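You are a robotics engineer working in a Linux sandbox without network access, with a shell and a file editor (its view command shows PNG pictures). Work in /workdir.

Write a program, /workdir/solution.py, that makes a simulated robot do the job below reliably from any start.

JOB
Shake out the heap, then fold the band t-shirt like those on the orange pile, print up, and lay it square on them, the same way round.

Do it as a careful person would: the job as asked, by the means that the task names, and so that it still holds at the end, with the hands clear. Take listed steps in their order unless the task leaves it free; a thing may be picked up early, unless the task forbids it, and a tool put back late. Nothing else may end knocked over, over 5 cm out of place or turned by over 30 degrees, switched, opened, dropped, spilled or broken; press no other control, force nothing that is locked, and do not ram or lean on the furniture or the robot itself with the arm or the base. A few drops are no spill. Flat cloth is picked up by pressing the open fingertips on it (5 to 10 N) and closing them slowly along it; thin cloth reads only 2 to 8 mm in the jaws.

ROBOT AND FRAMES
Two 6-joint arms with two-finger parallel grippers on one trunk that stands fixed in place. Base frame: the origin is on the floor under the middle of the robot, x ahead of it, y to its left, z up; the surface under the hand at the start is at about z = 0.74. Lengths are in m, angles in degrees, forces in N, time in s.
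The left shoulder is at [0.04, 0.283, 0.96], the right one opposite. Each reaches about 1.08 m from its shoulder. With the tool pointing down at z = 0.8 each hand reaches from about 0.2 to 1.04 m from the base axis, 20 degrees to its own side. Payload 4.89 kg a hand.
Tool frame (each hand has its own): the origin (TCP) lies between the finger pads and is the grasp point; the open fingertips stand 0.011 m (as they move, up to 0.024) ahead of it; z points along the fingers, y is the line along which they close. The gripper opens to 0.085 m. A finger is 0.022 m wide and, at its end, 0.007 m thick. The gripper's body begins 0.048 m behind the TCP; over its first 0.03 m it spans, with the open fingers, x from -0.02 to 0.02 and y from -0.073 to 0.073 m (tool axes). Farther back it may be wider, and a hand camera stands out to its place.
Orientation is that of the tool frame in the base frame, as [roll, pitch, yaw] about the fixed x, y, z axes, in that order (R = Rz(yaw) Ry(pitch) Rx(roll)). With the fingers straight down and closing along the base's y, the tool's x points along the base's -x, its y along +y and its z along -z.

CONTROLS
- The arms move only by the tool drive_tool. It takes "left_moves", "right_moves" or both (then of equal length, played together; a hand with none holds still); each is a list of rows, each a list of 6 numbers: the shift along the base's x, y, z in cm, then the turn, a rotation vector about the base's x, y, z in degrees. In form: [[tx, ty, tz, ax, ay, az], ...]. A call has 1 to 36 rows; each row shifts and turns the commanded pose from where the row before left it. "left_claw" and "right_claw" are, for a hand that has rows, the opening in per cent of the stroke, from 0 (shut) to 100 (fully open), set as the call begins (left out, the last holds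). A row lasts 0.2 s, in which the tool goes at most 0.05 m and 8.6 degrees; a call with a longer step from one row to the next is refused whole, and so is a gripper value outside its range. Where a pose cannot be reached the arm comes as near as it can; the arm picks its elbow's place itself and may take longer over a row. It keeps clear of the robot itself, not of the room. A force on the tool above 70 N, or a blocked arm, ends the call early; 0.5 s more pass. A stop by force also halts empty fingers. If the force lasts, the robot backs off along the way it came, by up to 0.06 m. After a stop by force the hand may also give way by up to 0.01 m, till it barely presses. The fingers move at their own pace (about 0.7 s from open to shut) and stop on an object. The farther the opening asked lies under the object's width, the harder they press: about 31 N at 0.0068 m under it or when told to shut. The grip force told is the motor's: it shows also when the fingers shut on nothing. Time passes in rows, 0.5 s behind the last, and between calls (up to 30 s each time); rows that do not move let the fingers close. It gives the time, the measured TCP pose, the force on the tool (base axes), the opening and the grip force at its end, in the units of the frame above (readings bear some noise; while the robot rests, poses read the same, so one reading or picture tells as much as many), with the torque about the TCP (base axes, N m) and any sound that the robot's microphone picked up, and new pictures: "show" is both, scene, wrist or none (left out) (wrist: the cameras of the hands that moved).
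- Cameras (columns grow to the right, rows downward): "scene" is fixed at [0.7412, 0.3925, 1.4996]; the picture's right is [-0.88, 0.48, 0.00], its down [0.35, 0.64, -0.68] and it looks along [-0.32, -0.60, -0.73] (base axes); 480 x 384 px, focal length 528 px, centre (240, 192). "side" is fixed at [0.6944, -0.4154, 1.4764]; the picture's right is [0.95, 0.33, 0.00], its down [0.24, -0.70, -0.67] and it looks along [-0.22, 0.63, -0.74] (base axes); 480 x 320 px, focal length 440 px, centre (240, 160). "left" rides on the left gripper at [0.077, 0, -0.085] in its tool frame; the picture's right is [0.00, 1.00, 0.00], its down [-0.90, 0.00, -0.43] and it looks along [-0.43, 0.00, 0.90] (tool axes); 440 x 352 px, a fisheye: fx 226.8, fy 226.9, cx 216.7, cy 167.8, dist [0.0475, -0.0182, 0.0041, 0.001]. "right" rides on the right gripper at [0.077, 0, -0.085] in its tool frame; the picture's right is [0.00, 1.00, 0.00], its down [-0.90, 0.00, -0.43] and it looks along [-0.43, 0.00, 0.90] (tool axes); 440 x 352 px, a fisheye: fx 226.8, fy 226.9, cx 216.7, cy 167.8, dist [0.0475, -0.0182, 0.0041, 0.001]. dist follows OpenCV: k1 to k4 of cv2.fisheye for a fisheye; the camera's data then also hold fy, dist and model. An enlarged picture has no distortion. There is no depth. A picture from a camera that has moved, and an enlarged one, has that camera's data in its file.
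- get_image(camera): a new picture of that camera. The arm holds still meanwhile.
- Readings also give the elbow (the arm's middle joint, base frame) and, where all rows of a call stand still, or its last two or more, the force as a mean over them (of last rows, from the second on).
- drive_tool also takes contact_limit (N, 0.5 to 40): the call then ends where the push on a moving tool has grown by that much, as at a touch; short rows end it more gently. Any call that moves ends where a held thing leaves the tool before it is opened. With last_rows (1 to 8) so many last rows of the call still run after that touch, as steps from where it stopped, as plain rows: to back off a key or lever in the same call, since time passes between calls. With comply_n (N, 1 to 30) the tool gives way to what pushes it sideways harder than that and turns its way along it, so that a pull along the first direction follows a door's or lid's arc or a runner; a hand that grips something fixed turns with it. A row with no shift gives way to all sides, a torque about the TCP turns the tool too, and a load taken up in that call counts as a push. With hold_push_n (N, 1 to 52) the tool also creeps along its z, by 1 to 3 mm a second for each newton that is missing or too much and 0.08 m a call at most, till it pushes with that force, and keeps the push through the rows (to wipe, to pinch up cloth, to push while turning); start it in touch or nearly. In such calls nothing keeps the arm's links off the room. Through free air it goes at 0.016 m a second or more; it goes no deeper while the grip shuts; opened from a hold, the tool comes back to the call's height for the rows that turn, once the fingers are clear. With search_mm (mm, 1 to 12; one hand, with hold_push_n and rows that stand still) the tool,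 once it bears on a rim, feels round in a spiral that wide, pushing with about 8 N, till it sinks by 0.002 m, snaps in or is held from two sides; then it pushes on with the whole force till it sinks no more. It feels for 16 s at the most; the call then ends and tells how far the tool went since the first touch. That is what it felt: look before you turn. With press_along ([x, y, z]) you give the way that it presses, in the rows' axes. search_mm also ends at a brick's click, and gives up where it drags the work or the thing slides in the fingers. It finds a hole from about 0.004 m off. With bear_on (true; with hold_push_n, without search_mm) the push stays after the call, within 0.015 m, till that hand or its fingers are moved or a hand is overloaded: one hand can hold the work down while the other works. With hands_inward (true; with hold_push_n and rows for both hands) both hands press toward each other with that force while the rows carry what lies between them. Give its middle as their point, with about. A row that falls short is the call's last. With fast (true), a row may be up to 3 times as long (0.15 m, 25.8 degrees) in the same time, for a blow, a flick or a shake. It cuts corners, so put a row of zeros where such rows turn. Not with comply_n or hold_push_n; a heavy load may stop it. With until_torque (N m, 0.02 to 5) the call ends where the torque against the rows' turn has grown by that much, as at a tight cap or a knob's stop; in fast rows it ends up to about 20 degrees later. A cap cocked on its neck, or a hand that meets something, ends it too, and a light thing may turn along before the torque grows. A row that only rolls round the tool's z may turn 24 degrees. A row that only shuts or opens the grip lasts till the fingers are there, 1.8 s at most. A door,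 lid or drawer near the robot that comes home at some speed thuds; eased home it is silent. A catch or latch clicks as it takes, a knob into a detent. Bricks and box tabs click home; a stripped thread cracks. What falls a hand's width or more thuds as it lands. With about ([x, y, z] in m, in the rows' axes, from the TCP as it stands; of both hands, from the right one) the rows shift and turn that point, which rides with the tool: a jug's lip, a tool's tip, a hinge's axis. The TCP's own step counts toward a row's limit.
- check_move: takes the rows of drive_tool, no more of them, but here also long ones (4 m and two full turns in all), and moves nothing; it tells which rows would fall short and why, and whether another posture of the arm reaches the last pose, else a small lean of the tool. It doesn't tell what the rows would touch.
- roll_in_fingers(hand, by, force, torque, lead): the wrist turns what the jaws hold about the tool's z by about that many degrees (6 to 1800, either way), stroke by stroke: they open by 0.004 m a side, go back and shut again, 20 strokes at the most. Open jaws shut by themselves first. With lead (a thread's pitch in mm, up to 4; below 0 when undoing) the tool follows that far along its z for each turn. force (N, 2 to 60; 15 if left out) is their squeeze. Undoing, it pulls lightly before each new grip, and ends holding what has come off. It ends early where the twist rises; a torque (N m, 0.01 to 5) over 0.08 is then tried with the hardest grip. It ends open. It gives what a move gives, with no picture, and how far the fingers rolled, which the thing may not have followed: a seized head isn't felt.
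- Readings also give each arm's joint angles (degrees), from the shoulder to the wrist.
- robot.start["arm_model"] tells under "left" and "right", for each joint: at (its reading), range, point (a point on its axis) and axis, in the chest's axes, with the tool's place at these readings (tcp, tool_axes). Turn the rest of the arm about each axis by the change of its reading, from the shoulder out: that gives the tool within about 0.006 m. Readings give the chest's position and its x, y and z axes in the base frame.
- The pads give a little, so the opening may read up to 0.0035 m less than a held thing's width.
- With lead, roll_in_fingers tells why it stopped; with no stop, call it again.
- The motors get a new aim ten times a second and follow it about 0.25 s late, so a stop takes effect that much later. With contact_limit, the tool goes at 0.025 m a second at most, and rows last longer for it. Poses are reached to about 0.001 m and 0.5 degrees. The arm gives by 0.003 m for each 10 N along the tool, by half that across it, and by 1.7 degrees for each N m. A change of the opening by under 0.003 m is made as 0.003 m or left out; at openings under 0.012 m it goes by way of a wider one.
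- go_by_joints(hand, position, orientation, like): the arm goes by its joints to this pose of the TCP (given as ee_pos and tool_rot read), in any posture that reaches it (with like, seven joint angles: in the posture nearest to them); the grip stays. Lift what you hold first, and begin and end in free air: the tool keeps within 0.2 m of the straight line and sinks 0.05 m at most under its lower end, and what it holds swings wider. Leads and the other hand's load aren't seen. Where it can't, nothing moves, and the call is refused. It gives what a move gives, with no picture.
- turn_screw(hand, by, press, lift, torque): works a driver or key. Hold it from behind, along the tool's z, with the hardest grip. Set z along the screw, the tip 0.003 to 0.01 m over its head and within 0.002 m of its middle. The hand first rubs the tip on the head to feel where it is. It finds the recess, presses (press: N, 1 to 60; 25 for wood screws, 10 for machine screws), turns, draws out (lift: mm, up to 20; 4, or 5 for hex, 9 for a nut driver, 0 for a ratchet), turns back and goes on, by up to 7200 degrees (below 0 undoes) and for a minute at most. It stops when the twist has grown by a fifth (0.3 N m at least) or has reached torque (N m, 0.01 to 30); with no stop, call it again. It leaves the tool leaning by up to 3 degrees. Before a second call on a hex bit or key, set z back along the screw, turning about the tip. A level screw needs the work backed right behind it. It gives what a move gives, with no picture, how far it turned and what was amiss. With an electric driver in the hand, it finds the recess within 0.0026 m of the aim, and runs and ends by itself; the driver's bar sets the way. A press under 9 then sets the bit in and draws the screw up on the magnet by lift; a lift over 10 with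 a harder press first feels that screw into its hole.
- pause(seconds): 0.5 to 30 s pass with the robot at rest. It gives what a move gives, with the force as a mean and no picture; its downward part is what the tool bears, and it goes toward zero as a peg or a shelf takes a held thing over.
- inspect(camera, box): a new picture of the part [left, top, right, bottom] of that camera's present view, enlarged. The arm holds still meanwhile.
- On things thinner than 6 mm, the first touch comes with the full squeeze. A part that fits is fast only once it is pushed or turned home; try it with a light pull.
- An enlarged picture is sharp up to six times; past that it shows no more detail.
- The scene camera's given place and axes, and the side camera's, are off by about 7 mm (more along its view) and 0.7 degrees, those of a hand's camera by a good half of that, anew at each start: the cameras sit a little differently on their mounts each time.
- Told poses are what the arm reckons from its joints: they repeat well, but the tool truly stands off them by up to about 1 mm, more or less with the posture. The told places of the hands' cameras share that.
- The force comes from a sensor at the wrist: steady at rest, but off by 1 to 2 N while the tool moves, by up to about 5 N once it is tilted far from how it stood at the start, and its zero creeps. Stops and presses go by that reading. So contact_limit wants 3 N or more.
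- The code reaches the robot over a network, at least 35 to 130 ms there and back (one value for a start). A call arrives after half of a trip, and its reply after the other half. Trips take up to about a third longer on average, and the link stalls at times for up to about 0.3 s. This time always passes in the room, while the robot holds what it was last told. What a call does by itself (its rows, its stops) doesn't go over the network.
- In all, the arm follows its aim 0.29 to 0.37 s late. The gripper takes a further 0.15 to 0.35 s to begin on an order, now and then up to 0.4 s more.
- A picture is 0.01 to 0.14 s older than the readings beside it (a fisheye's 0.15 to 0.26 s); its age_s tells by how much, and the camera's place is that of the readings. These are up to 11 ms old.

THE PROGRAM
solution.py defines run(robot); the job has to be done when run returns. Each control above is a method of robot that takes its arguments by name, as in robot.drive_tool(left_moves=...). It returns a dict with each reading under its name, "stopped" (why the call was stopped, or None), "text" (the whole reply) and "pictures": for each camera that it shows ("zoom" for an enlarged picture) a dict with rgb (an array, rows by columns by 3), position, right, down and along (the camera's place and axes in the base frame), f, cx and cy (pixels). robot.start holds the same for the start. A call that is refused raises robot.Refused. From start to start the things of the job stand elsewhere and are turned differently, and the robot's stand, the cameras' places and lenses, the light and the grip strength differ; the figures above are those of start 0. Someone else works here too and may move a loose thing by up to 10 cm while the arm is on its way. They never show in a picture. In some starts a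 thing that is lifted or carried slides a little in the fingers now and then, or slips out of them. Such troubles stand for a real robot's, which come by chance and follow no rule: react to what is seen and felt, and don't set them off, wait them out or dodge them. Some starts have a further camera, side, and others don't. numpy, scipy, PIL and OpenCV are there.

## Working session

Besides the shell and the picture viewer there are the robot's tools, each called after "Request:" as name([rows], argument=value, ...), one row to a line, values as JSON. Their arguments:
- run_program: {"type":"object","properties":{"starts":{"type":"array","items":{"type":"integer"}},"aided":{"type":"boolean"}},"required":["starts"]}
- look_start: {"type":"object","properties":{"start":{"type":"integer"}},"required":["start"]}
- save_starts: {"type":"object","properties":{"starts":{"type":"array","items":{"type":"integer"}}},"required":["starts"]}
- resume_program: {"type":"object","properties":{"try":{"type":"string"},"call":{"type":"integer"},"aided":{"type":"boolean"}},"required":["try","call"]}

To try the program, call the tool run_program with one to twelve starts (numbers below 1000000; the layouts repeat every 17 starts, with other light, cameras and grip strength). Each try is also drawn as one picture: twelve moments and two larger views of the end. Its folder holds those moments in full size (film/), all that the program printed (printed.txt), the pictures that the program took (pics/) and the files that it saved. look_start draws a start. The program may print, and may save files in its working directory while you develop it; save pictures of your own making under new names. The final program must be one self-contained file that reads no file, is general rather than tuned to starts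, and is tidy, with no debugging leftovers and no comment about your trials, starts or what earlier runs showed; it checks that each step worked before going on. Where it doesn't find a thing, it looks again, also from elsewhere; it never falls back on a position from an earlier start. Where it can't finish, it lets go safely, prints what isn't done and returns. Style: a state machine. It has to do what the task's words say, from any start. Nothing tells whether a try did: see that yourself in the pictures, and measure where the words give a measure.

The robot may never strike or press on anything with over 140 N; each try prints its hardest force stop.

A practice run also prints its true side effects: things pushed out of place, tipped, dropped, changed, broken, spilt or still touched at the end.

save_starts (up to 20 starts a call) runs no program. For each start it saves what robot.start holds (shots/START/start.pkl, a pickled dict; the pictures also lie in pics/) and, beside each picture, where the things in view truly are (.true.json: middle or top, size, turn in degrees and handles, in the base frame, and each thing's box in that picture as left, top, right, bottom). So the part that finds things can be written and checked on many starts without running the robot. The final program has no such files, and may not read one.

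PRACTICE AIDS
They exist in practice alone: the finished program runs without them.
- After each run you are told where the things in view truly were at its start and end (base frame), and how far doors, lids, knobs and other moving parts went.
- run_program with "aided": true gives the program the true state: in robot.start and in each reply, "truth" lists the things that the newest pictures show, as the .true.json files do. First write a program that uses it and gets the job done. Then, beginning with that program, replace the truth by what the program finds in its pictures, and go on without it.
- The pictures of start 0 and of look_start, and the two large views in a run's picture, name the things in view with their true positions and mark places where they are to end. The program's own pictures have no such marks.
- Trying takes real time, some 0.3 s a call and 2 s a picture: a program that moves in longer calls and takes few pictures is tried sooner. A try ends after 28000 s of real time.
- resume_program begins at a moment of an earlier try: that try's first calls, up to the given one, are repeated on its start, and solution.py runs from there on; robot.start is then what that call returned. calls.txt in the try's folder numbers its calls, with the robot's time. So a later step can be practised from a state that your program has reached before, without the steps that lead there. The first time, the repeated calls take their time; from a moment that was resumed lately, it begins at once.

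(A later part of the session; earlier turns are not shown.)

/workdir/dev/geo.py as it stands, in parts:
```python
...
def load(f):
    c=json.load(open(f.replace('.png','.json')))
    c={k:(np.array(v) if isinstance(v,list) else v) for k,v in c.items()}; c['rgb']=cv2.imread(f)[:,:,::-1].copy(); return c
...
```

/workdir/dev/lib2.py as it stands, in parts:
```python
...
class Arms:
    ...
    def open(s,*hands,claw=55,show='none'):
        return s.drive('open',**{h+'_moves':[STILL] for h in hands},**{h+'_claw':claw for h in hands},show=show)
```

View /tmp/a.png

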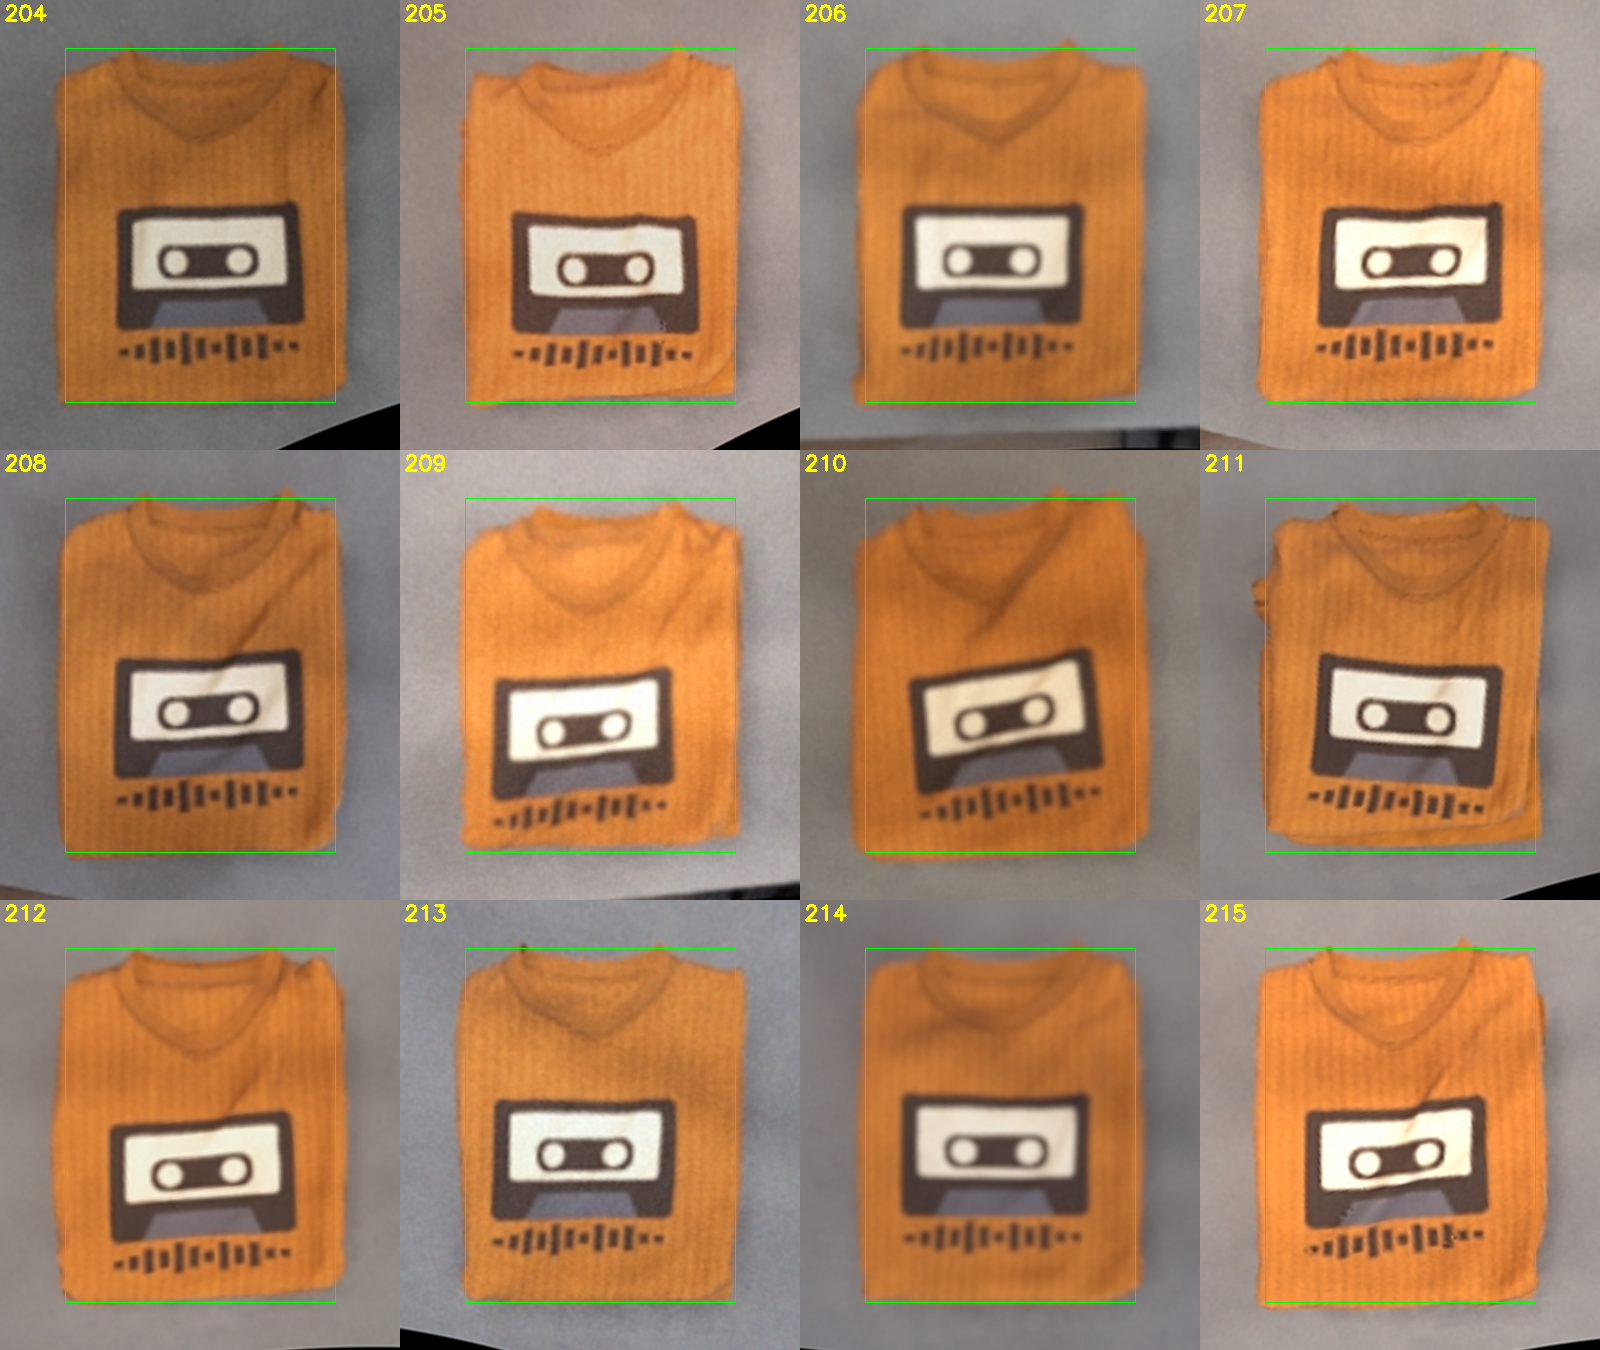

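View /workdir/runs/024_start211/film.png

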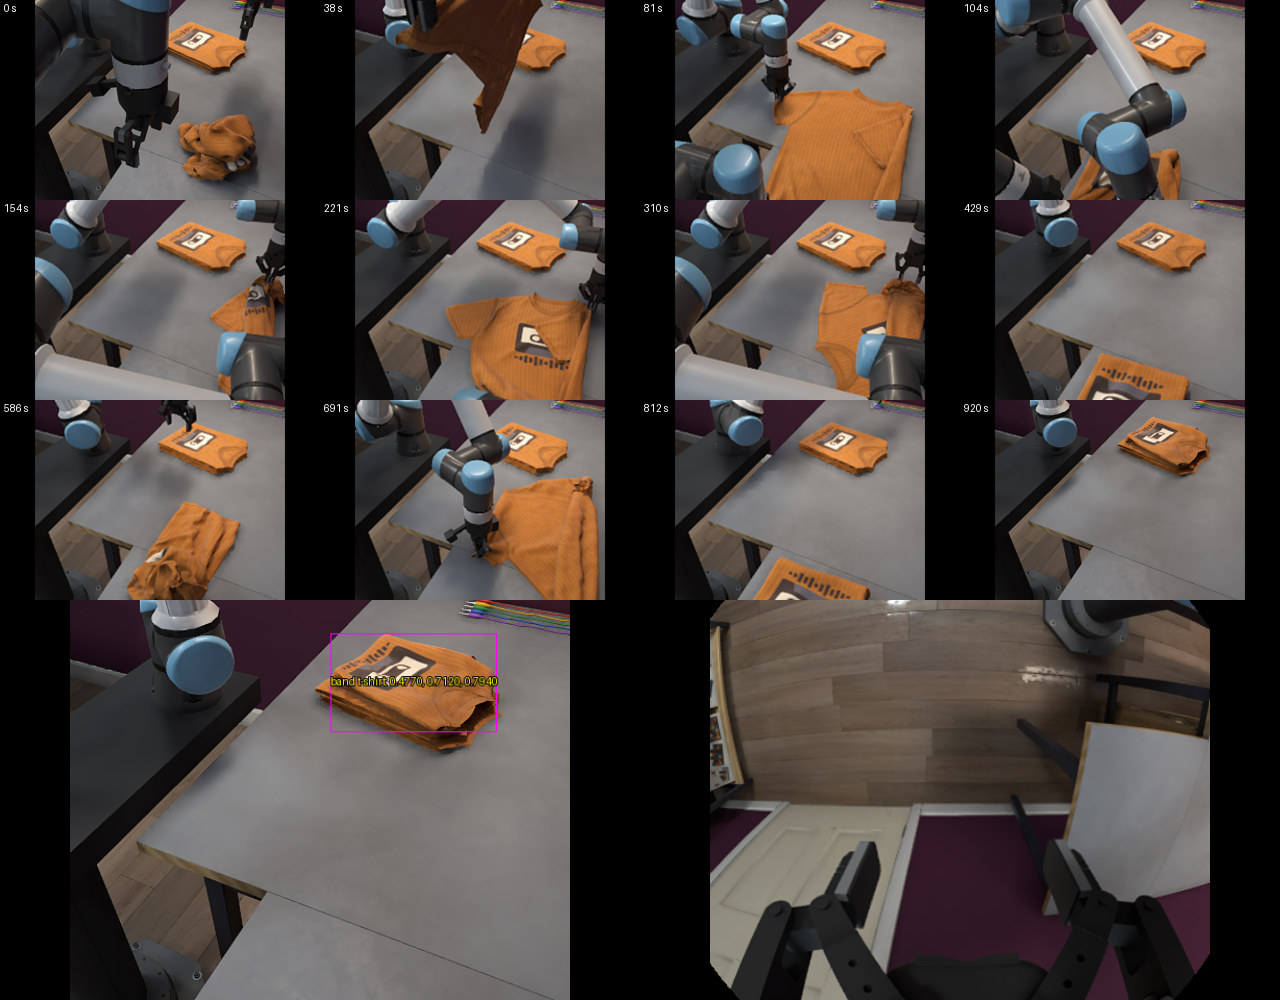

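```bash
cd /workdir; ls runs/024_start211/pics | grep png | tr '\n' ' ' | cut -c1-2500; echo; awk '$2>470 && $2<590' runs/024_start211/calls.txt | tr '\n' ';' | sed 's/ s drive_tool//g'; echo; cat runs/024_start211/pics/000_left.json | head -30; python - <<'EOF'
import glob,json
for f in sorted(glob.glob('/workdir/runs/024_start211/pics/*_left.json')):
    c=json.load(open(f)); print(f[-13:-10],[round(x,2) for x in c['position']],end=' ')
EOF
```

```text
000_left.png 000_right.png 000_scene.png 000_side.png 001_left.png 001_right.png 002_left.png 002_right.png 005_left.png 012_left.png 012_right.png 014_right.png 023_left.png 025_left.png 036_left.png 036_right.png 037_left.png 037_right.png 045_left.png 045_right.png 048_left.png 048_right.png 059_left.png 059_right.png 062_left.png 068_left.png 068_right.png 070_right.png 079_left.png 084_left.png 090_left.png 090_right.png 091_right.png 100_left.png 101_left.png 111_left.png 111_right.png 112_right.png 116_left.png 125_left.png 125_right.png 128_left.png 134_left.png 134_right.png 135_right.png 147_left.png 151_left.png 157_left.png 157_right.png 158_right.png 166_left.png 167_left.png 176_left.png 176_right.png 177_left.png 177_right.png 186_left.png 186_right.png 189_left.png 189_right.png 196_left.png 196_right.png 199_left.png 204_left.png 214_left.png 216_left.png 216_right.png 225_left.png 232_left.png 233_left.png 242_left.png 252_left.png 260_left.png 266_left.png 267_left.png 267_right.png 269_left.png 274_left.png 274_right.png 277_left.png 277_right.png 279_right.png 286_left.png 290_left.png 296_left.png 296_right.png 297_right.png 304_left.png 308_left.png 314_left.png 314_right.png 315_right.png 322_left.png 323_left.png 332_left.png 332_right.png 333_left.png 333_right.png 338_left.png 338_right.png 341_left.png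 341_right.png 354_left.png 354_right.png 356_left.png 362_left.png 371_left.png 373_left.png 373_right.png 385_left.png 386_left.png 396_left.png 401_left.png 

174 472.4;175 474.6;176 477.0;177 482.9;178 488.4;179 490.1;180 491.5;181 493.9;182 496.5;183 499.5;184 500.6;185 502.2;186 504.8;187 506.8;188 508.2;189 510.6;190 512.3;191 514.0;192 519.8;193 520.8;194 523.1;195 528.9;196 532.9;197 534.6;198 536.9;199 540.3;200 543.4;201 547.5;202 548.7;203 554.2;204 557.0;205 559.6;206 561.9;207 564.0;208 565.8;209 567.5;210 569.9;211 571.0;212 573.6;213 575.6;214 577.0;215 578.9;216 580.3;217 582.2;218 585.2;219 586.4;220 588.5;
{"position": [0.5984, 0.4085, 1.1102], "right": [-0.0015, 1.0, 0.0001], "down": [0.9037, 0.0013, 0.4282], "along": [0.4282, 0.0008, -0.9037], "f": 226.8, "cx": 216.7, "cy": 167.8, "fy": 226.9, "dist": [0.0475, -0.0182, 0.0041, 0.001], "model": "fisheye", "age_s": 0.158}000 [0.6, 0.41, 1.11] 001 [0.44, 0.5, 1.41] 002 [0.38, 0.72, 1.28] 005 [0.53, 0.2, 0.92] 012 [0.76, 0.62, 1.26] 023 [0.58, 0.26, 1.28] 025 [0.53, 0.37, 0.92] 036 [0.38, 0.69, 1.28] 037 [0.37, 0.33, 0.92] 045 [0.38, 0.69, 1.28] 048 [0.65, 0.39, 0.92] 059 [0.38, 0.69, 1.28] 062 [0.59, -0.13, 0.92] 068 [0.76, 0.62, 1.26] 079 [0.58, 0.26, 1.28] 084 [0.59, 0.27, 0.92] 090 [0.76, 0.62, 1.26] 100 [0.58, 0.26, 1.28] 101 [0.46, 0.3, 0.92] 111 [0.38, 0.69, 1.28] 116 [0.56, 0.42, 0.92] 125 [0.38, 0.69, 1.28] 128 [0.79, -0.08, 0.88] 134 [0.76, 0.62, 1.26] 147 [0.58, 0.26, 1.28] 151 [0.48, 0.26, 0.92] 157 [0.76, 0.62, 1.26] 166 [0.58, 0.26, 1.28] 167 [0.56, 0.4, 0.92] 176 [0.38, 0.69, 1.28] 177 [0.35, 0.32, 0.92] 186 [0.38, 0.69, 1.28] 189 [0.64, 0.39, 0.92] 196 [0.38, 0.69, 1.28] 199 [0.37, 0.69, 1.31] 204 [0.32, 0.51, 1.31] 214 [0.54, 0.08, 1.31] 216 [0.66, 0.02, 0.92] 225 [0.54, 0.29, 1.31] 232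 [0.54, 0.29, 1.31] 233 [0.57, 0.23, 0.96] 242 [0.54, 0.29, 1.31] 252 [0.32, 0.5, 1.31] 260 [0.3, 0.5, 1.31] 266 [0.37, 0.69, 1.31] 267 [0.39, 0.68, 1.28] 269 [0.62, -0.0, 0.92] 274 [0.76, 0.63, 1.26] 277 [0.76, 0.62, 1.01] 286 [0.58, 0.26, 1.28] 290 [0.63, 0.39, 0.92] 296 [0.76, 0.63, 1.26] 304 [0.58, 0.26, 1.28] 308 [0.49, 0.0, 0.92] 314 [0.76, 0.63, 1.26] 322 [0.58, 0.26, 1.28] 323 [0.48, 0.34, 0.92] 332 [0.39, 0.68, 1.28] 333 [0.36, 0.31, 0.92] 338 [0.39, 0.68, 1.28] 341 [0.64, 0.39, 0.92] 354 [0.39, 0.68, 1.28] 356 [0.38, 0.68, 1.31] 362 [0.34, 0.53, 1.31] 371 [0.55, 0.06, 1.31] 373 [0.66, -0.0, 0.92] 385 [0.54, 0.27, 1.31] 386 [0.54, 0.27, 1.31] 396 [0.34, 0.52, 1.31] 401 [0.38, 0.68, 1.31] 
```

```bash
cd /workdir; cmp solution.py sol_024.py && echo same; wc -l solution.py; ls src; cat src/d_job.py
```

```text
same
1206 solution.py
a_geo.py
b_see.py
c_arm.py
d_job.py
# ---------------------------------------------------------------- the job

MOST_ROUNDS, MOST_TROUBLES = 13, 12
WIDTH, LENGTH = 0.27, 0.355  # of a folded shirt
LABEL_PLACE = np.array([-0.036, 0.])  # from the middle of a folded shirt
TOLERANCE = 0.025
NUDGE, NUDGE_LESS = 0.02, 0.015
TIP_INSET = 0.045
SHOULDER_GRIP, SLEEVE_GRIP = 0.150, 0.285  # sideways from the neck
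FAR_FOLD = 0.41
SLEEVE_ALLOWANCE = 0.012
FAR_GRIP, NEAR_GRIP = (0.022, 0.012, 0.741), (0.024, 0.014, 0.73)  # inset, bite, the collar's way in the fold
ROLL = 0.13
CLAMP_REACH = 0.88
END_TILT = 22
CLAMP_TILT = 7
DRAG_Z = 0.825
FOLD_GOAL = -0.176, 0.004  # from the middle of the pile
DRIFT = (-8, 8, 22), (2.5, 1, 3.5)  # turns of the drawn shirt, and by how much it falls short of them
LET_HEIGHT = 0.024
GLIDE_Z = TABLE_Z - 0.007  # open fingers are 0.012 shorter than shut ones
TABLE_FRONT = -0.25


def arc(start, end, rise, z_start, z_end):
    """Points of a flattened half circle from one place on the table to another."""
    radius = np.linalg.norm(end - start) / 2
    angles = np.radians([30, 60, 90, 120, 150, 168, 180])
    shares = (1 - np.cos(angles)) / 2
    return [np.r_[start + s * (end - start), z_start + s * (z_end - z_start) + rise * radius * math.sin(a)]
            for s, a in zip(shares, angles)]


def aside(hand, point, way, z):
    """A pose drawn back from a point and tilted, which keeps a hand clear of the other arm above it."""
    out = unit(point[:2] - BASE[hand][:2])
    return np.r_[point[:2] - way * out, z, heading(out) + 10 * SIDE[hand], 30]


def swung(hand, pose):
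    """A place above a pose, with the arm swung away from the other one."""
    out = pose[:2] - BASE[hand][:2]
    radius = np.clip(np.linalg.norm(out), 0.45, 0.78)
    return np.r_[BASE[hand][:2] + radius * toward(heading(out) + 30 * SIDE[hand]), max(pose[2], 1.)]


def gap(pile, points):
    """How far the nearest of some points is from a pile."""
    return np.max(abs(pile.local(points)) - (LENGTH / 2, WIDTH / 2), axis=-1).min()


def beside(pile, hold, room=0., height=0.):
    """The poses of the open hands next to the long sides of a pile, at a place along it."""
    across = WIDTH / 2 + 0.011 + room
    return {hand: pile.pose(hold, across * SIDE[hand], GLIDE_Z + height, 90, -CLAMP_TILT * SIDE[hand]) for hand in HANDS}


def strain(pile, hold):
    """A measure of how stretched and how near each other the arms are when they hold a pile between them."""
    poses = beside(pile, hold)
    excess = [distance(hand, poses[hand]) - CLAMP_REACH for hand in HANDS] + [2 * (0.06 - clearance(poses))]
    return 300 * np.sum(np.maximum(excess, 0) ** 2)


class Job:
    """Each state is a method that does one step and gives the next state."""

    def __init__(self, robot):
        self.arms = Arms(robot)
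        self.table = self.work = self.park = self.pile = self.pack = None
        self.picture = self.view = self.outline = self.shirt = self.grip = None
        self.trail = []  # the moves of the pile that are still to be undone
        self.covered = False  # whether the shirt has been drawn on to the pile
        self.width = WIDTH  # of the folded shirt
        self.hold = 0.  # where along the pile the hands take it between them
        self.rounds = 0  # how often the shirt has been lifted and shaken
        self.setbacks = 0  # how many steps have failed since then
        self.nudged = False

    def may_start_over(self):
        return self.rounds <= MOST_ROUNDS - 5

    # -- looking

    def see_shirt(self, picture, near, z=TABLE_Z + 0.005):
        self.picture, self.view = picture, View(picture, near, z=z)
        outlines = self.view.outlines(without=self.pile.corners(0.025))
        if not outlines:
            raise Trouble('the shirt is not in sight')
        self.outline = max(outlines, key=lambda o: cv2.pointPolygonTest(np.float32(o), tuple(map(float, near)), True))
        self.shirt = centroid(self.outline)

    def see_pack(self, picture):
        self.see_shirt(picture, self.shirt, TABLE_Z + 0.018)
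        self.pack = straightened(self.outline, -self.work.left)
        dbg('pack', round(self.pack.angle, 1), round(self.pack.length, 3), round(self.pack.width, 3), round(self.pack.fill, 3), (self.pack.local(self.view.label(self.outline)).mean(0) + (self.pack.length / 2, 0)).round(3))

    def pile_view(self, picture):
        return View(picture, self.pile.origin, 0.4, PILE_Z + (0.018 if self.covered else -0.004))

    def see_pile(self, picture):
        found = find_pile(self.pile_view(picture), self.pile.origin, self.pack and self.pack.corners(0.015))
        dbg('pile', self.pile.origin.round(3), round(self.pile.angle, 1), found and (found.origin.round(3), round(found.angle, 1), round(found.length, 3), round(found.width, 3)))
        self.pile = found or self.pile

    def print_shows(self):
        return len(self.view.label(self.outline)) * CELL ** 2 > 0.0006

    def aim_at_tip(self, tip, inset):
        inward = unit(self.shirt - tip)
        self.grip = tip + inset * inward, heading(inward)

    def aim_at_shoulder(self, neck, across=SHOULDER_GRIP):
        reach = edge(neck.local(self.outline), 1, across, 1)
        self.grip = neck.at(reach - 0.016, across), wrap(neck.angle + math.copysign(170, across))

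    def hem_corner(self, neck):
        """Where to pinch the near hem corner, clear of the table's edge."""
        point = neck.world(extreme(neck.local(self.outline), (-1, 1)) + (0.02, -0.016))
        return point - neck.left * max(0., 0.032 - self.table.local(point)[0])

    def rise_to(self, hand, goal):
        pose = self.arms.pose[hand]
        return [np.r_[pose[:2], max(pose[2], 0.9)], goal]

    def look(self, point, height):
        """Look at the shirt with the right hand and at the pile with the left one."""
        pictures = self.arms.move(0.55, rest=1, claw=100, look=True,
                                  left=self.rise_to('left', look_pose('left', self.pile.origin, 1.17, self.work.angle)),
                                  right=self.rise_to('right', look_pose('right', point, height, self.work.angle)))
        self.see_pile(pictures['left'])
        self.see_shirt(pictures['right'], point)

    def look_at_pile(self, point=None):
        """Put the right hand away, and give the left one's picture from above the pile or another point."""
        arms, pose = self.arms, self.arms.pose['right']
        if np.linalg.norm(pose[:3] - self.park[:3]) > 0.05:
            arms.move(0.6, right=[np.r_[pose[:2] + 0.2 * unit(self.park[:2] - pose[:2]), max(pose[2], 0.95)], self.park])
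        yaw = self.pile.angle + 90 if self.pile.ahead @ self.work.left < -0.6 else self.work.angle
        goal = look_pose('left', self.pile.origin if point is None else point, 1.2, yaw)
        return arms.move(0.55, rest=1, claw=100, look=True, left=self.rise_to('left', goal))['left']

    def see_result(self, picture):
        """By how much the shirt on the pile stands over its edges or its print is out of place, in metres."""
        pile = self.pile
        self.view = view = self.pile_view(picture)
        self.outline = min(view.outlines(), key=lambda o: np.linalg.norm(centroid(o) - pile.origin), default=None)
        label = [] if self.outline is None else view.label(self.outline)
        if len(label) * CELL ** 2 < 0.005:
            return math.inf
        over = np.max(abs(pile.local(self.outline)) - (LENGTH / 2, WIDTH / 2), axis=0)
        shift = abs(pile.local(label.mean(axis=0)) - LABEL_PLACE)
        dbg('laid', 'over', over.round(3), 'label', (pile.local(label.mean(axis=0)) - LABEL_PLACE).round(3), round(wrap(Box(label, pile.ahead).angle - pile.angle), 1), zoom='left')
        return max(*over, *shift)

    # -- handling the cloth

    def tauten(self, frame, most):
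        """Part the hands till the cloth pulls. Gives their places across the frame for a light tension."""
        arms = self.arms
        more = (most - arms.span()) / 2
        if more > 0:
            arms.move(contact_limit=3.5,
                      **{hand: [arms.pose[hand][:2] + SIDE[hand] * more * frame.left] for hand in HANDS})
        return [frame.local(arms.pose[hand][:2])[1] - 0.007 * SIDE[hand] for hand in HANDS]

    def pinch_end(self, points, angle, skew, far='left', near='right'):
        """Pinch the corners of the cloth's end that faces `angle`, the far hand reaching past the near one."""
        poses = {far: pinch_pose(far, points[far], angle - 90, 0, TABLE_Z + 0.001),
                 near: pinch_pose(near, points[near], angle - 90 - skew * SIDE[near], 30, TABLE_Z + 0.001)}
        self.arms.move(0.45, claw=PINCH_CLAW, **{far: [poses[far] + 0.2 * RAISE], near: [aside(near, poses[near], 0.17, 0.88)]})
        self.arms.pinch(poses, self.view, self.shirt)
        return poses

    def withdraw(self, direction, far='left', near='right'):
        """Loosen the fingers and stroke outward over the edge that they held, which flattens the pinched tuck."""
        arms = self.arms
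        hands = list(arms.holding)
        arms.release(*hands, claw=30)
        stroke = [np.r_[along * direction, rise] for along, rise in ((0.024, 0), (0.045, 0.004), (0.05, 0.025))]
        arms.move(0.12, **{hand: [arms.pose[hand][:3] + step for step in stroke] for hand in hands})
        away = {far: arms.pose[far] + 0.1 * RAISE, near: aside(near, arms.pose[near], 0.2, 0.87)[:3]}
        arms.move(0.5, **{hand: [away[hand]] for hand in hands})

    def put_down(self, hand):
        """Lift the cloth that a hand holds, and lower it in a heap on to the work place."""
        arms = self.arms
        place = next(p for p in (self.work.at(0.17, left) for left in np.arange(-0.1, 1, 0.02)) if distance('left', p) < 0.9)
        arms.move(0.4, rest=2, **{hand: [np.r_[arms.pose[hand][:2], max(arms.pose[hand][2], 1.1)],
                                         np.r_[place, 1.3], np.r_[place, 0.84]]})
        arms.release(hand)
        self.covered = False

    # -- moving the pile

    def push_pile(self, goal, angle):
        """Slide the pile to a place with the open left hand, whose fingertips keep it turned to `angle`."""
        arms, pile = self.arms, self.pile
        way = unit(goal - pile.origin)
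        quarter = round(wrap(heading(way) - pile.angle) / 90)
        normal = toward(pile.angle + 90 * quarter)
        behind = ((WIDTH if quarter % 2 else LENGTH) / 2 + 0.011) / (way @ normal) * way
        yaw, tilt = angle + 90 * quarter, CLAMP_TILT
        if normal @ (pile.origin - BASE['left'][:2]) < 0:
            yaw, tilt = yaw + 180, -tilt
        slip = 0.25 * left_of(normal) * (left_of(normal) @ (goal - pile.origin))
        start, end = pile.origin - behind - 0.045 * normal, goal - behind + slip
        arms.move(0.55, claw=100, left=[np.r_[start, 0.9, wrap(yaw), tilt]])
        arms.move(left=[np.r_[start, 0.76], np.r_[start + 0.01 * normal, GLIDE_Z]])
        arms.move(0.1, left=[np.r_[point, GLIDE_Z] for point in (
            pile.origin - behind, end - 0.008 * way, end, end, end - 0.025 * normal)])
        pile.place(goal, angle)
        arms.move(0.5, left=[np.r_[end - 0.05 * normal, 0.92]])

    def ways_in(self):
        """For each hand, a path from afar to the side of the pile. The right one passes low under the left arm."""
        high, near, low = (beside(self.pile, self.hold, *place) for place in ((0.04, 0.09), (0.04, 0.02), (0.03, 0)))
        return {'left': [np.r_[swung('left', high['left']), high['left'][3:]], high['left'], low['left']],
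                'right': [aside('right', near['right'], 0.2, 0.88), aside('right', near['right'], 0.08, 0.81),
                          near['right'], low['right']]}

    def swing_pile(self, goal, angle):
        """Slide and turn the pile on the table between both hands."""
        arms, pile = self.arms, self.pile
        ways = self.ways_in()
        arms.move(0.5, claw=100, **{hand: way[:1] for hand, way in ways.items()})
        for hand in HANDS[::-1]:
            arms.move(**{hand: ways[hand][1:]})
        arms.move(0.1, **{hand: [pose] for hand, pose in beside(pile, self.hold, 0.008).items()})
        turn = wrap(angle - pile.angle)
        arms.squeeze_and_carry(pile.origin, goal - pile.origin, turn)
        pile.place(goal, pile.angle + turn)
        for hand, way in self.ways_in().items():
            arms.move(**{hand: way[::-1]})

    def move_pile(self, means, goal, angle):
        self.trail.append((means, self.pile.origin, self.pile.angle))
        means(goal, angle)

    def return_pile(self):
        """Take the pile back along the way that it came, and put it right where it stood."""
        if not self.trail:
            return
        _, home, angle = self.trail[0]
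        while self.trail:
            self.see_pile(self.look_at_pile())
            means, goal, turned = self.trail[-1]
            means(goal, turned)
            self.trail.pop()
        for tries_left in (2, 1, 0):
            self.picture = self.look_at_pile()
            self.see_pile(self.picture)
            if np.linalg.norm(self.pile.origin - home) < (0.03 if tries_left else 0.04):
                return
            if tries_left:
                self.push_pile(home, angle)
        raise Trouble('the pile is not back in its place')

    # -- states

    def survey(self):
        """Find the heap, the pile and the table."""
        for left, right in (((0.55, 0.5), (0.66, -0.15)), ((0.75, 0.25), (0.55, -0.5)), ((0.45, 0.75), (0.75, 0.1))):
            places = {'left': np.array(left), 'right': np.array(right)}
            pictures = self.arms.move(0.55, rest=1, claw=100, look=True,
                                      **{hand: [look_pose(hand, places[hand], 1.3, 0)] for hand in HANDS})
            for hand, place in places.items():
                self.pile = self.pile or find_pile(View(pictures[hand], place, 0.7, PILE_Z - 0.004), place)
            if self.pile is None:
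                continue
            with contextlib.suppress(Trouble):
                self.see_shirt(pictures['right'], places['right'])
                self.work = Frame(self.shirt, self.pile.angle)
                self.look(self.shirt, 1.3)
                self.table = table = find_table(self.view, self.outline, self.pile)
            if self.table:
                # The shirt is folded askew, the more so the farther off or turned away the table stands.
                skew = np.clip(60 * (table.origin @ table.ahead) - 29, 4, 10) - 0.47 * min(table.angle, 0)
                self.work = Frame(table.at(-0.0057 * min(skew, 10), 0.003 * max(skew - 11, -1)), table.angle + skew)
                self.park = np.r_[BASE['right'][:2] + 0.44 * toward(0.8 * table.angle - 27), 1.12, table.angle, 0]
                return self.choose_tip
        print('Not done: the heap, the pile or the table was not found.')
        return None

    def assess(self):
        """Look at the shirt, and go on with the step that it is ready for."""
< truncated lines 294-422 >
...rt by a shoulder and the hem, shake it and lay it print down with that side folded in."""
        arms, work = self.arms, self.work
        arms.pinch({'left': pinch_pose('left', *self.grip)}, self.view, self.shirt)
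        half = min(arms.span(), 0.57) / 2
        high = {'left': 1.29, 'right': 1.37}
        arms.move(0.4, **{hand: [np.r_[arms.pose[hand][:2], 0.96],
                                 work.pose(0.05, SIDE[hand] * half, high[hand], -90 * SIDE[hand])] for hand in HANDS})
        along = dict(zip(HANDS, self.tauten(work, 0.65)))

        def path(hand, *places):
            least = work.local(BASE[hand][:2])[0] + 0.19  # keeps the cloth off the hand's own arm
            return [np.r_[work.at(max(ahead, least), along[hand]), z] for ahead, z in places]

        arms.move(0.65, rest=2,
                  **{hand: path(hand, *((ahead, high[hand]) for ahead in (0.15, 0, 0.15, 0, -0.19))) for hand in HANDS})
        far = FAR_FOLD
        arms.move(0.3, left=path('left', (-0.16, 1.25), (-0.066, 1.17), (far - 0.04, 0.80), (far, 0.76), (far, 0.752)),
                  right=path('right', (-0.16, 1.33), (-0.061, 1.247), (far - 0.01, 0.86), (far + 0.045, 0.81),
                             (far + 0.01, 0.825), (far - 0.05, 0.80), (far - 0.08, 0.757)))
        arms.release(*HANDS)
        self.shirt = work.at(0.15, 0.03)
        return self.assess

    def fold_side(self):
        """Fold the near side over, by the cuff and the hem corner."""
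        arms, work = self.arms, self.work
        neck = fit_shape(self.view, self.outline, UPPER_SIDE + [(-0.45, 0.25)])[0]
        shape = neck.local(self.outline)
        far = edge_line(shape, np.linspace(-0.08, -0.6, 14), -1)
        dbg('far', far(-0.08).round(3), far(-0.6).round(3))
        grips = {'left': extreme(shape, (0.1, 1)) - (0.008, 0.016), 'right': neck.local(self.hem_corner(neck))}
        width = {'left': WIDTH + SLEEVE_ALLOWANCE - 0.002, 'right': WIDTH - 0.008}
        yaws = {'left': neck.angle - 180, 'right': neck.angle}
        arms.pinch({hand: pinch_pose(hand, neck.world(grips[hand]), yaws[hand]) for hand in HANDS}, self.view, self.shirt)
        pull = max(0.02, work.local(neck.at(-0.6, far(-0.6) + WIDTH))[0] - 0.048)
        paths = {}
        for hand, (along, across) in grips.items():
            start = neck.at(along, across + pull)
            end = neck.at(along, 2 * (far(along) + width[hand]) - across + pull)
            paths[hand] = [np.r_[neck.at(along, across + 0.01), 0.755], np.r_[start, 0.76],
                           *arc(start, end, 0.8, 0.76, 0.758)]
        arms.move(0.3, **paths)
        arms.release(*HANDS)
        self.shirt = neck.at(-0.34, pull)
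        return self.assess

    def fold_length(self):
        """Roll the collar half over the hem half, so that the print comes on top and the sleeves stay inside."""
        arms = self.arms
        self.see_shirt(self.picture, self.shirt, TABLE_Z + 0.01)
        box = straightened(self.outline, self.work.left)
        strip = Frame(box.at(box.length / 2, 0), box.angle)
        shape = strip.local(self.outline)
        dbg('widths', [(edge(shape, 0, s, 1) - edge(shape, 0, s, -1)).round(3).item() for s in (-0.06, -0.1, -0.2, -0.3, -0.4, -0.5, -0.6)])
        steps, plans = np.arange(0.02, 0.45, 0.01), []
        for far, near, reach in (('left', 'right', 1.005), ('right', 'left', 0.94)):
            starts, ends = {}, {}
            for hand, side, (inset, bite, way) in ((far, -1, FAR_GRIP), (near, 1, NEAR_GRIP)):
                across = edge(shape, 0, -0.07, side) - inset * side
                along = edge(shape, 1, across, 1) - bite
                starts[hand] = strip.at(along, across)
                ends[hand] = strip.at(-way - along, across + 0.003 * side)
            # The strip is first drawn along itself, so far that the left hand can finish the fold.
            lefts = ends['left'] + steps[:, None] * strip.ahead
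            shift = min(steps[distance('left', lefts) < reach], default=steps[-1])
            plans.append((distance('right', starts['right'] + shift * strip.ahead), far, near, starts, ends, shift))
        dbg('plans', [(round(p[0], 3), round(p[-1], 2)) for p in plans])
        _, far, near, starts, ends, shift = min(plans)
        dbg('shift', far, round(shift, 3), 'strip', strip.origin.round(3), round(strip.angle, 1), 'right', distance('right', starts['right'] + shift * strip.ahead).round(3))
        poses = self.pinch_end(starts, strip.angle, 30, far, near)
        angles = {'left': (poses['left'][3] - 18, max(poses['left'][4], END_TILT)),
                  'right': poses['right'][3:] if near == 'right' else (strip.angle - 90, 0)}
        swerve = 0.12 * max(0., shift - 0.2)  # in a long draw the hem swings to the far side
        paths = {}
        for hand in HANDS:
            start = Frame(starts[hand], strip.angle)
            end = Frame(ends[hand] + shift * strip.ahead - swerve * strip.left, strip.angle)
            paths[hand] = [np.r_[start.origin, 0.76], np.r_[start.at(0.3 * shift, 0), TABLE_Z + 0.096],
                           np.r_[start.at(shift, 0), TABLE_Z + 0.12], np.r_[start.at(shift - 0.12, 0), TABLE_Z + ROLL],
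                           np.r_[end.at(0.2, 0), TABLE_Z + ROLL, angles[hand]], np.r_[end.at(0.04, 0), TABLE_Z + 0.055],
                           np.r_[end.origin, TABLE_Z + LET_HEIGHT]]
        arms.move(**paths)
        self.withdraw(-strip.ahead, far, near)
        self.shirt = strip.at(shift - 1.5 * LENGTH, 0)
        return self.assess

    def fetch_pile(self):
        """Bring the pile in line with the folded shirt, with its collar end next to the fold."""
        self.see_pile(self.look_at_pile())
        pile, pack = self.pile, self.pack
        rim = np.vstack([np.linspace(a, b, 20) for a, b in zip(pack.corners(), np.roll(pack.corners(), 1, axis=0))])

        def overhangs(place):
            return self.table.local(place.origin)[0] < TABLE_FRONT + 0.11

        def push_cost(shift, hold):
            """Of pushing the pile to where both hands can take it between them."""
            moved = Frame(pile.world(shift), pile.angle)
            if np.any(shift) and (gap(moved, rim) < 0.07 or overhangs(moved)):
                return math.inf
            return strain(moved, hold) + 0.03 * np.any(shift) + np.linalg.norm(shift) + 2 * abs(shift).min()

        def place_cost(place, hold):
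            reach = distance('right', place.at(0.01 - LENGTH / 2, -0.11))
            if reach > 1.04 or overhangs(place):
                return math.inf
            return strain(place, hold) + 100 * max(0, reach - 0.98) ** 2 + 0.01 * abs(wrap(place.angle - pack.angle))

        places = []
        for slant in range(0, 33, 2):
            ends = [Frame(pack.at(-pack.length / 2, 0) - travel * toward(pack.angle + slant), pack.angle + 0.82 * slant)
                    for travel in np.arange(0.38, 0.6, 0.005)]
            middles = [Frame(end.at(LENGTH / 2, 0), end.angle) for end in ends]
            places.append(next(m for m in middles if np.linalg.norm(rim - m.origin, axis=1).min() > 0.24))
        shifts = [size * toward(slant - 90) for size in np.arange(0, 0.4, 0.02) for slant in (0, -12, 12, -24, 24)]
        plans = []
        for hold in (0, -0.04, -0.08):
            shift = min(shifts, key=lambda s: push_cost(s, hold))
            place = min(places, key=lambda p: place_cost(p, hold))
            plans.append((push_cost(shift, hold) + place_cost(place, hold) - 3 * hold, hold, shift, place))
        cost, self.hold, shift, place = min(plans)
        if cost > 3:
            raise Trouble('there is no place where both hands reach over the pile')
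        dbg('fetch', 'shift', shift.round(2), 'hold', self.hold, round(cost, 2), 'place', place.origin.round(3), round(place.angle, 1), 'pack', round(pack.angle, 1), 'strain', round(strain(place, self.hold), 2), 'reach', distance('right', place.at(0.01 - LENGTH / 2, -0.11)).round(3))
        if np.any(shift):
            self.move_pile(self.push_pile, pile.world(shift), pile.angle)
            self.see_pile(self.look_at_pile())
        self.move_pile(self.swing_pile, place.origin, place.angle)
        return self.carry

    def carry(self):
        """Draw the folded shirt by its fold over the pile."""
        arms, planned = self.arms, self.pile
        picture = self.look_at_pile((planned.origin + self.pack.origin) / 2)
        self.see_pile(picture)
        self.see_pack(picture)
        dbg('carry', zoom='left')
        pile, pack = self.pile, self.pack
        if np.linalg.norm(pile.origin - planned.origin) > 0.06 or pile.ahead @ planned.ahead < 0.95:
            raise Trouble('the pile did not come to the shirt')
        shape = pack.local(self.outline)
        grips = {}
        for hand in HANDS:
            across = edge(shape, 0, 0.05 - pack.length / 2, SIDE[hand]) - 0.03 * SIDE[hand]
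            grips[hand] = edge(shape, 1, across, -1) + 0.014, across
        poses = self.pinch_end({hand: pack.world(grips[hand]) for hand in HANDS}, pack.angle + 180, 45)
        crease = edge_line(shape[:, ::-1], np.linspace(-0.1, 0.1, 11), -1)
        turn = wrap(pile.angle - pack.angle) + 0.5 * math.degrees(crease[1])
        turn += np.interp(turn, *DRIFT)
        fold = np.array([crease(0), 0])
        dbg('crease', round(math.degrees(crease[1]), 1), 'turn', round(turn, 1))
        start, goal = pack.world(fold), pile.at(*FOLD_GOAL)
        paths = {hand: [] for hand in HANDS}
        stretching = {'left': (0, -poses['left'][4]), 'right': (15, 6)}  # changes of yaw and tilt on the way
        for share, turned, z in ((0, 0, 0.765), (0.06, 0.1, DRAG_Z - 0.015), (0.15, 0.28, DRAG_Z), (0.4, 0.6, DRAG_Z),
                                 (0.85, 0.95, DRAG_Z), (1, 1, PILE_Z + LET_HEIGHT)):
            bar = Frame(start + share * (goal - start), pack.angle + turned * turn)
            for hand in HANDS:
                angles = poses[hand][3:] + (turned * turn, 0) + share ** 2 * np.array(stretching[hand])
                paths[hand].append(np.r_[bar.world(grips[hand] - fold), z, angles])
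        self.covered, self.pack, self.nudged = True, None, False
        self.width = edge(shape, 0, 0.08, 1) - edge(shape, 0, 0.08, -1)
        arms.move(0.15, **paths)
        self.withdraw(-pile.ahead)
        return self.check

    def check(self):
        """See that the shirt lies square on the pile, while it can still be put right or done over."""
        error = self.see_result(self.look_at_pile())
        dbg('skew', error < math.inf and round(self.skew(), 3), round(self.width, 3))
        if error < 0.05 and not self.nudged and abs(self.skew()) > NUDGE:
            return self.square_up
        if (error > TOLERANCE + 0.005 or REJECT('laid')) and self.may_start_over():
            raise Trouble('the shirt does not lie square on the pile')
        return self.finish

    def skew(self):
        """How far to the pile's left the shirt's upper half lies near its collar end."""
        shape = self.pile.local(self.outline)
        sides = {side: side * np.mean([edge(shape, 0, along, side) for along in (0.06, 0.08, 0.1)]) for side in (1, -1)}
        dbg('sides', round(sides[1], 3), round(sides[-1], 3))
        side = max(sides, key=sides.get)
        label = self.pile.local(self.view.label(self.outline)).mean(axis=0)[1]
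        return side * max(0., min(sides[side] - self.width / 2, side * label + 0.008))

    def square_up(self):
        """Draw the shirt's collar end sideways, by the edge that lies too far in."""
        arms, pile, skew = self.arms, self.pile, self.skew()
        self.nudged = True
        outward = -np.sign(skew) * pile.left
        point = pile.at(0.07, skew) + (self.width / 2 - 0.016) * outward
        arms.pinch({'left': pinch_pose('left', point, pile.angle, z=PILE_Z + 0.003)}, self.view, pile.origin)
        arms.move(0.08, left=[np.r_[point + way * outward, PILE_Z + LET_HEIGHT] for way in (0, abs(skew) - NUDGE_LESS)])
        self.withdraw(outward)
        return self.check

    def finish(self):
        """Put the pile back in its place, and look at the result."""
        self.return_pile()
        if self.see_result(self.picture) > TOLERANCE + 0.005:
            print('Not done: the folded shirt does not lie square on the pile.')
        else:
            print('Done: the shirt lies folded on the pile.')
        return None

    def free_hands(self):
        """Set down what the hands hold, and draw them up and apart."""
        arms = self.arms
        arms.take_stock()
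        carrier = next((hand for hand in HANDS if hand in arms.holding and (self.covered or arms.pose[hand][2] > 0.9)), None)
        empty = [hand for hand in HANDS if hand != carrier]
        if any(hand in arms.holding or arms.last[hand + '_opening'] < 0.03 for hand in empty):
            arms.release(*empty)
        for hand in empty:
            with contextlib.suppress(Trouble):
                arms.move(**{hand: [arms.pose[hand] + 0.08 * RAISE * (arms.pose[hand][2] < 1), swung(hand, arms.pose[hand])]})
        if carrier:
            self.put_down(carrier)

    def take_off(self):
        """Take the shirt off the pile, by a part that lies on the table or else by its middle."""
        picture = self.look_at_pile()
        try:
            self.see_shirt(picture, self.pile.origin)
            point, z = self.view.grid.reshape(-1, 2)[np.argmax(self.view.depth(self.outline))], TABLE_Z
        except Trouble:
            self.view, point, z = self.pile_view(picture), self.pile.at(0.1, 0), PILE_Z
        pose = pinch_pose('left', point, heading(point - BASE['left'][:2]), z=z)
        self.arms.pinch({'left': pose}, self.view, self.pile.origin)
        self.put_down('left')

    def recover(self):
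        """Clear the pile and put it back, and go on from how the shirt lies then."""
        self.free_hands()
        if self.covered:
            self.take_off()
        self.return_pile()
        self.shirt = self.work.at(0.2, 0.)
        return self.assess

    def give_up(self):
        for step in (self.free_hands, lambda: self.arms.release(*HANDS), self.return_pile, self.free_hands):
            with contextlib.suppress(Trouble):
                step()
        print('Not done: the shirt is not folded and laid on the pile.')
        return None


def run(robot):
    job = Job(robot)
    state, troubles = job.survey, 0
    while state:
        try:
            state = state()
        except Trouble as trouble:
            print(f'{state.__name__}: {trouble}')
            dbg('TROUBLE', state.__name__, trouble)
            troubles += 1
            job.setbacks += not isinstance(trouble, Moved)
            if troubles > MOST_TROUBLES or not job.table:
                state = job.give_up
            elif state == job.finish:
                with contextlib.suppress(Trouble):
                    job.free_hands()
            else:
                state = job.recover
```

```bash
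cd /workdir; cat runs/024_start211/printed.txt; sed -n 175,200p runs/024_start211/calls.txt | cut -c1-400
```

```text
fold_length: the cloth is not in the fingers
check: the shirt does not lie square on the pile
recover: a move ended early
Done: the shirt lies folded on the pile.
175 474.6 s drive_tool
176 477.0 s drive_tool
177 482.9 s drive_tool
178 488.4 s drive_tool
179 490.1 s drive_tool
180 491.5 s drive_tool
181 493.9 s drive_tool
182 496.5 s drive_tool
183 499.5 s drive_tool
184 500.6 s drive_tool
185 502.2 s drive_tool
186 504.8 s drive_tool
187 506.8 s drive_tool
188 508.2 s drive_tool
189 510.6 s drive_tool
190 512.3 s drive_tool
191 514.0 s drive_tool
192 519.8 s drive_tool
193 520.8 s drive_tool
194 523.1 s drive_tool
195 528.9 s drive_tool
196 532.9 s drive_tool
197 534.6 s drive_tool
198 536.9 s drive_tool
199 540.3 s drive_tool
200 543.4 s drive_tool
```

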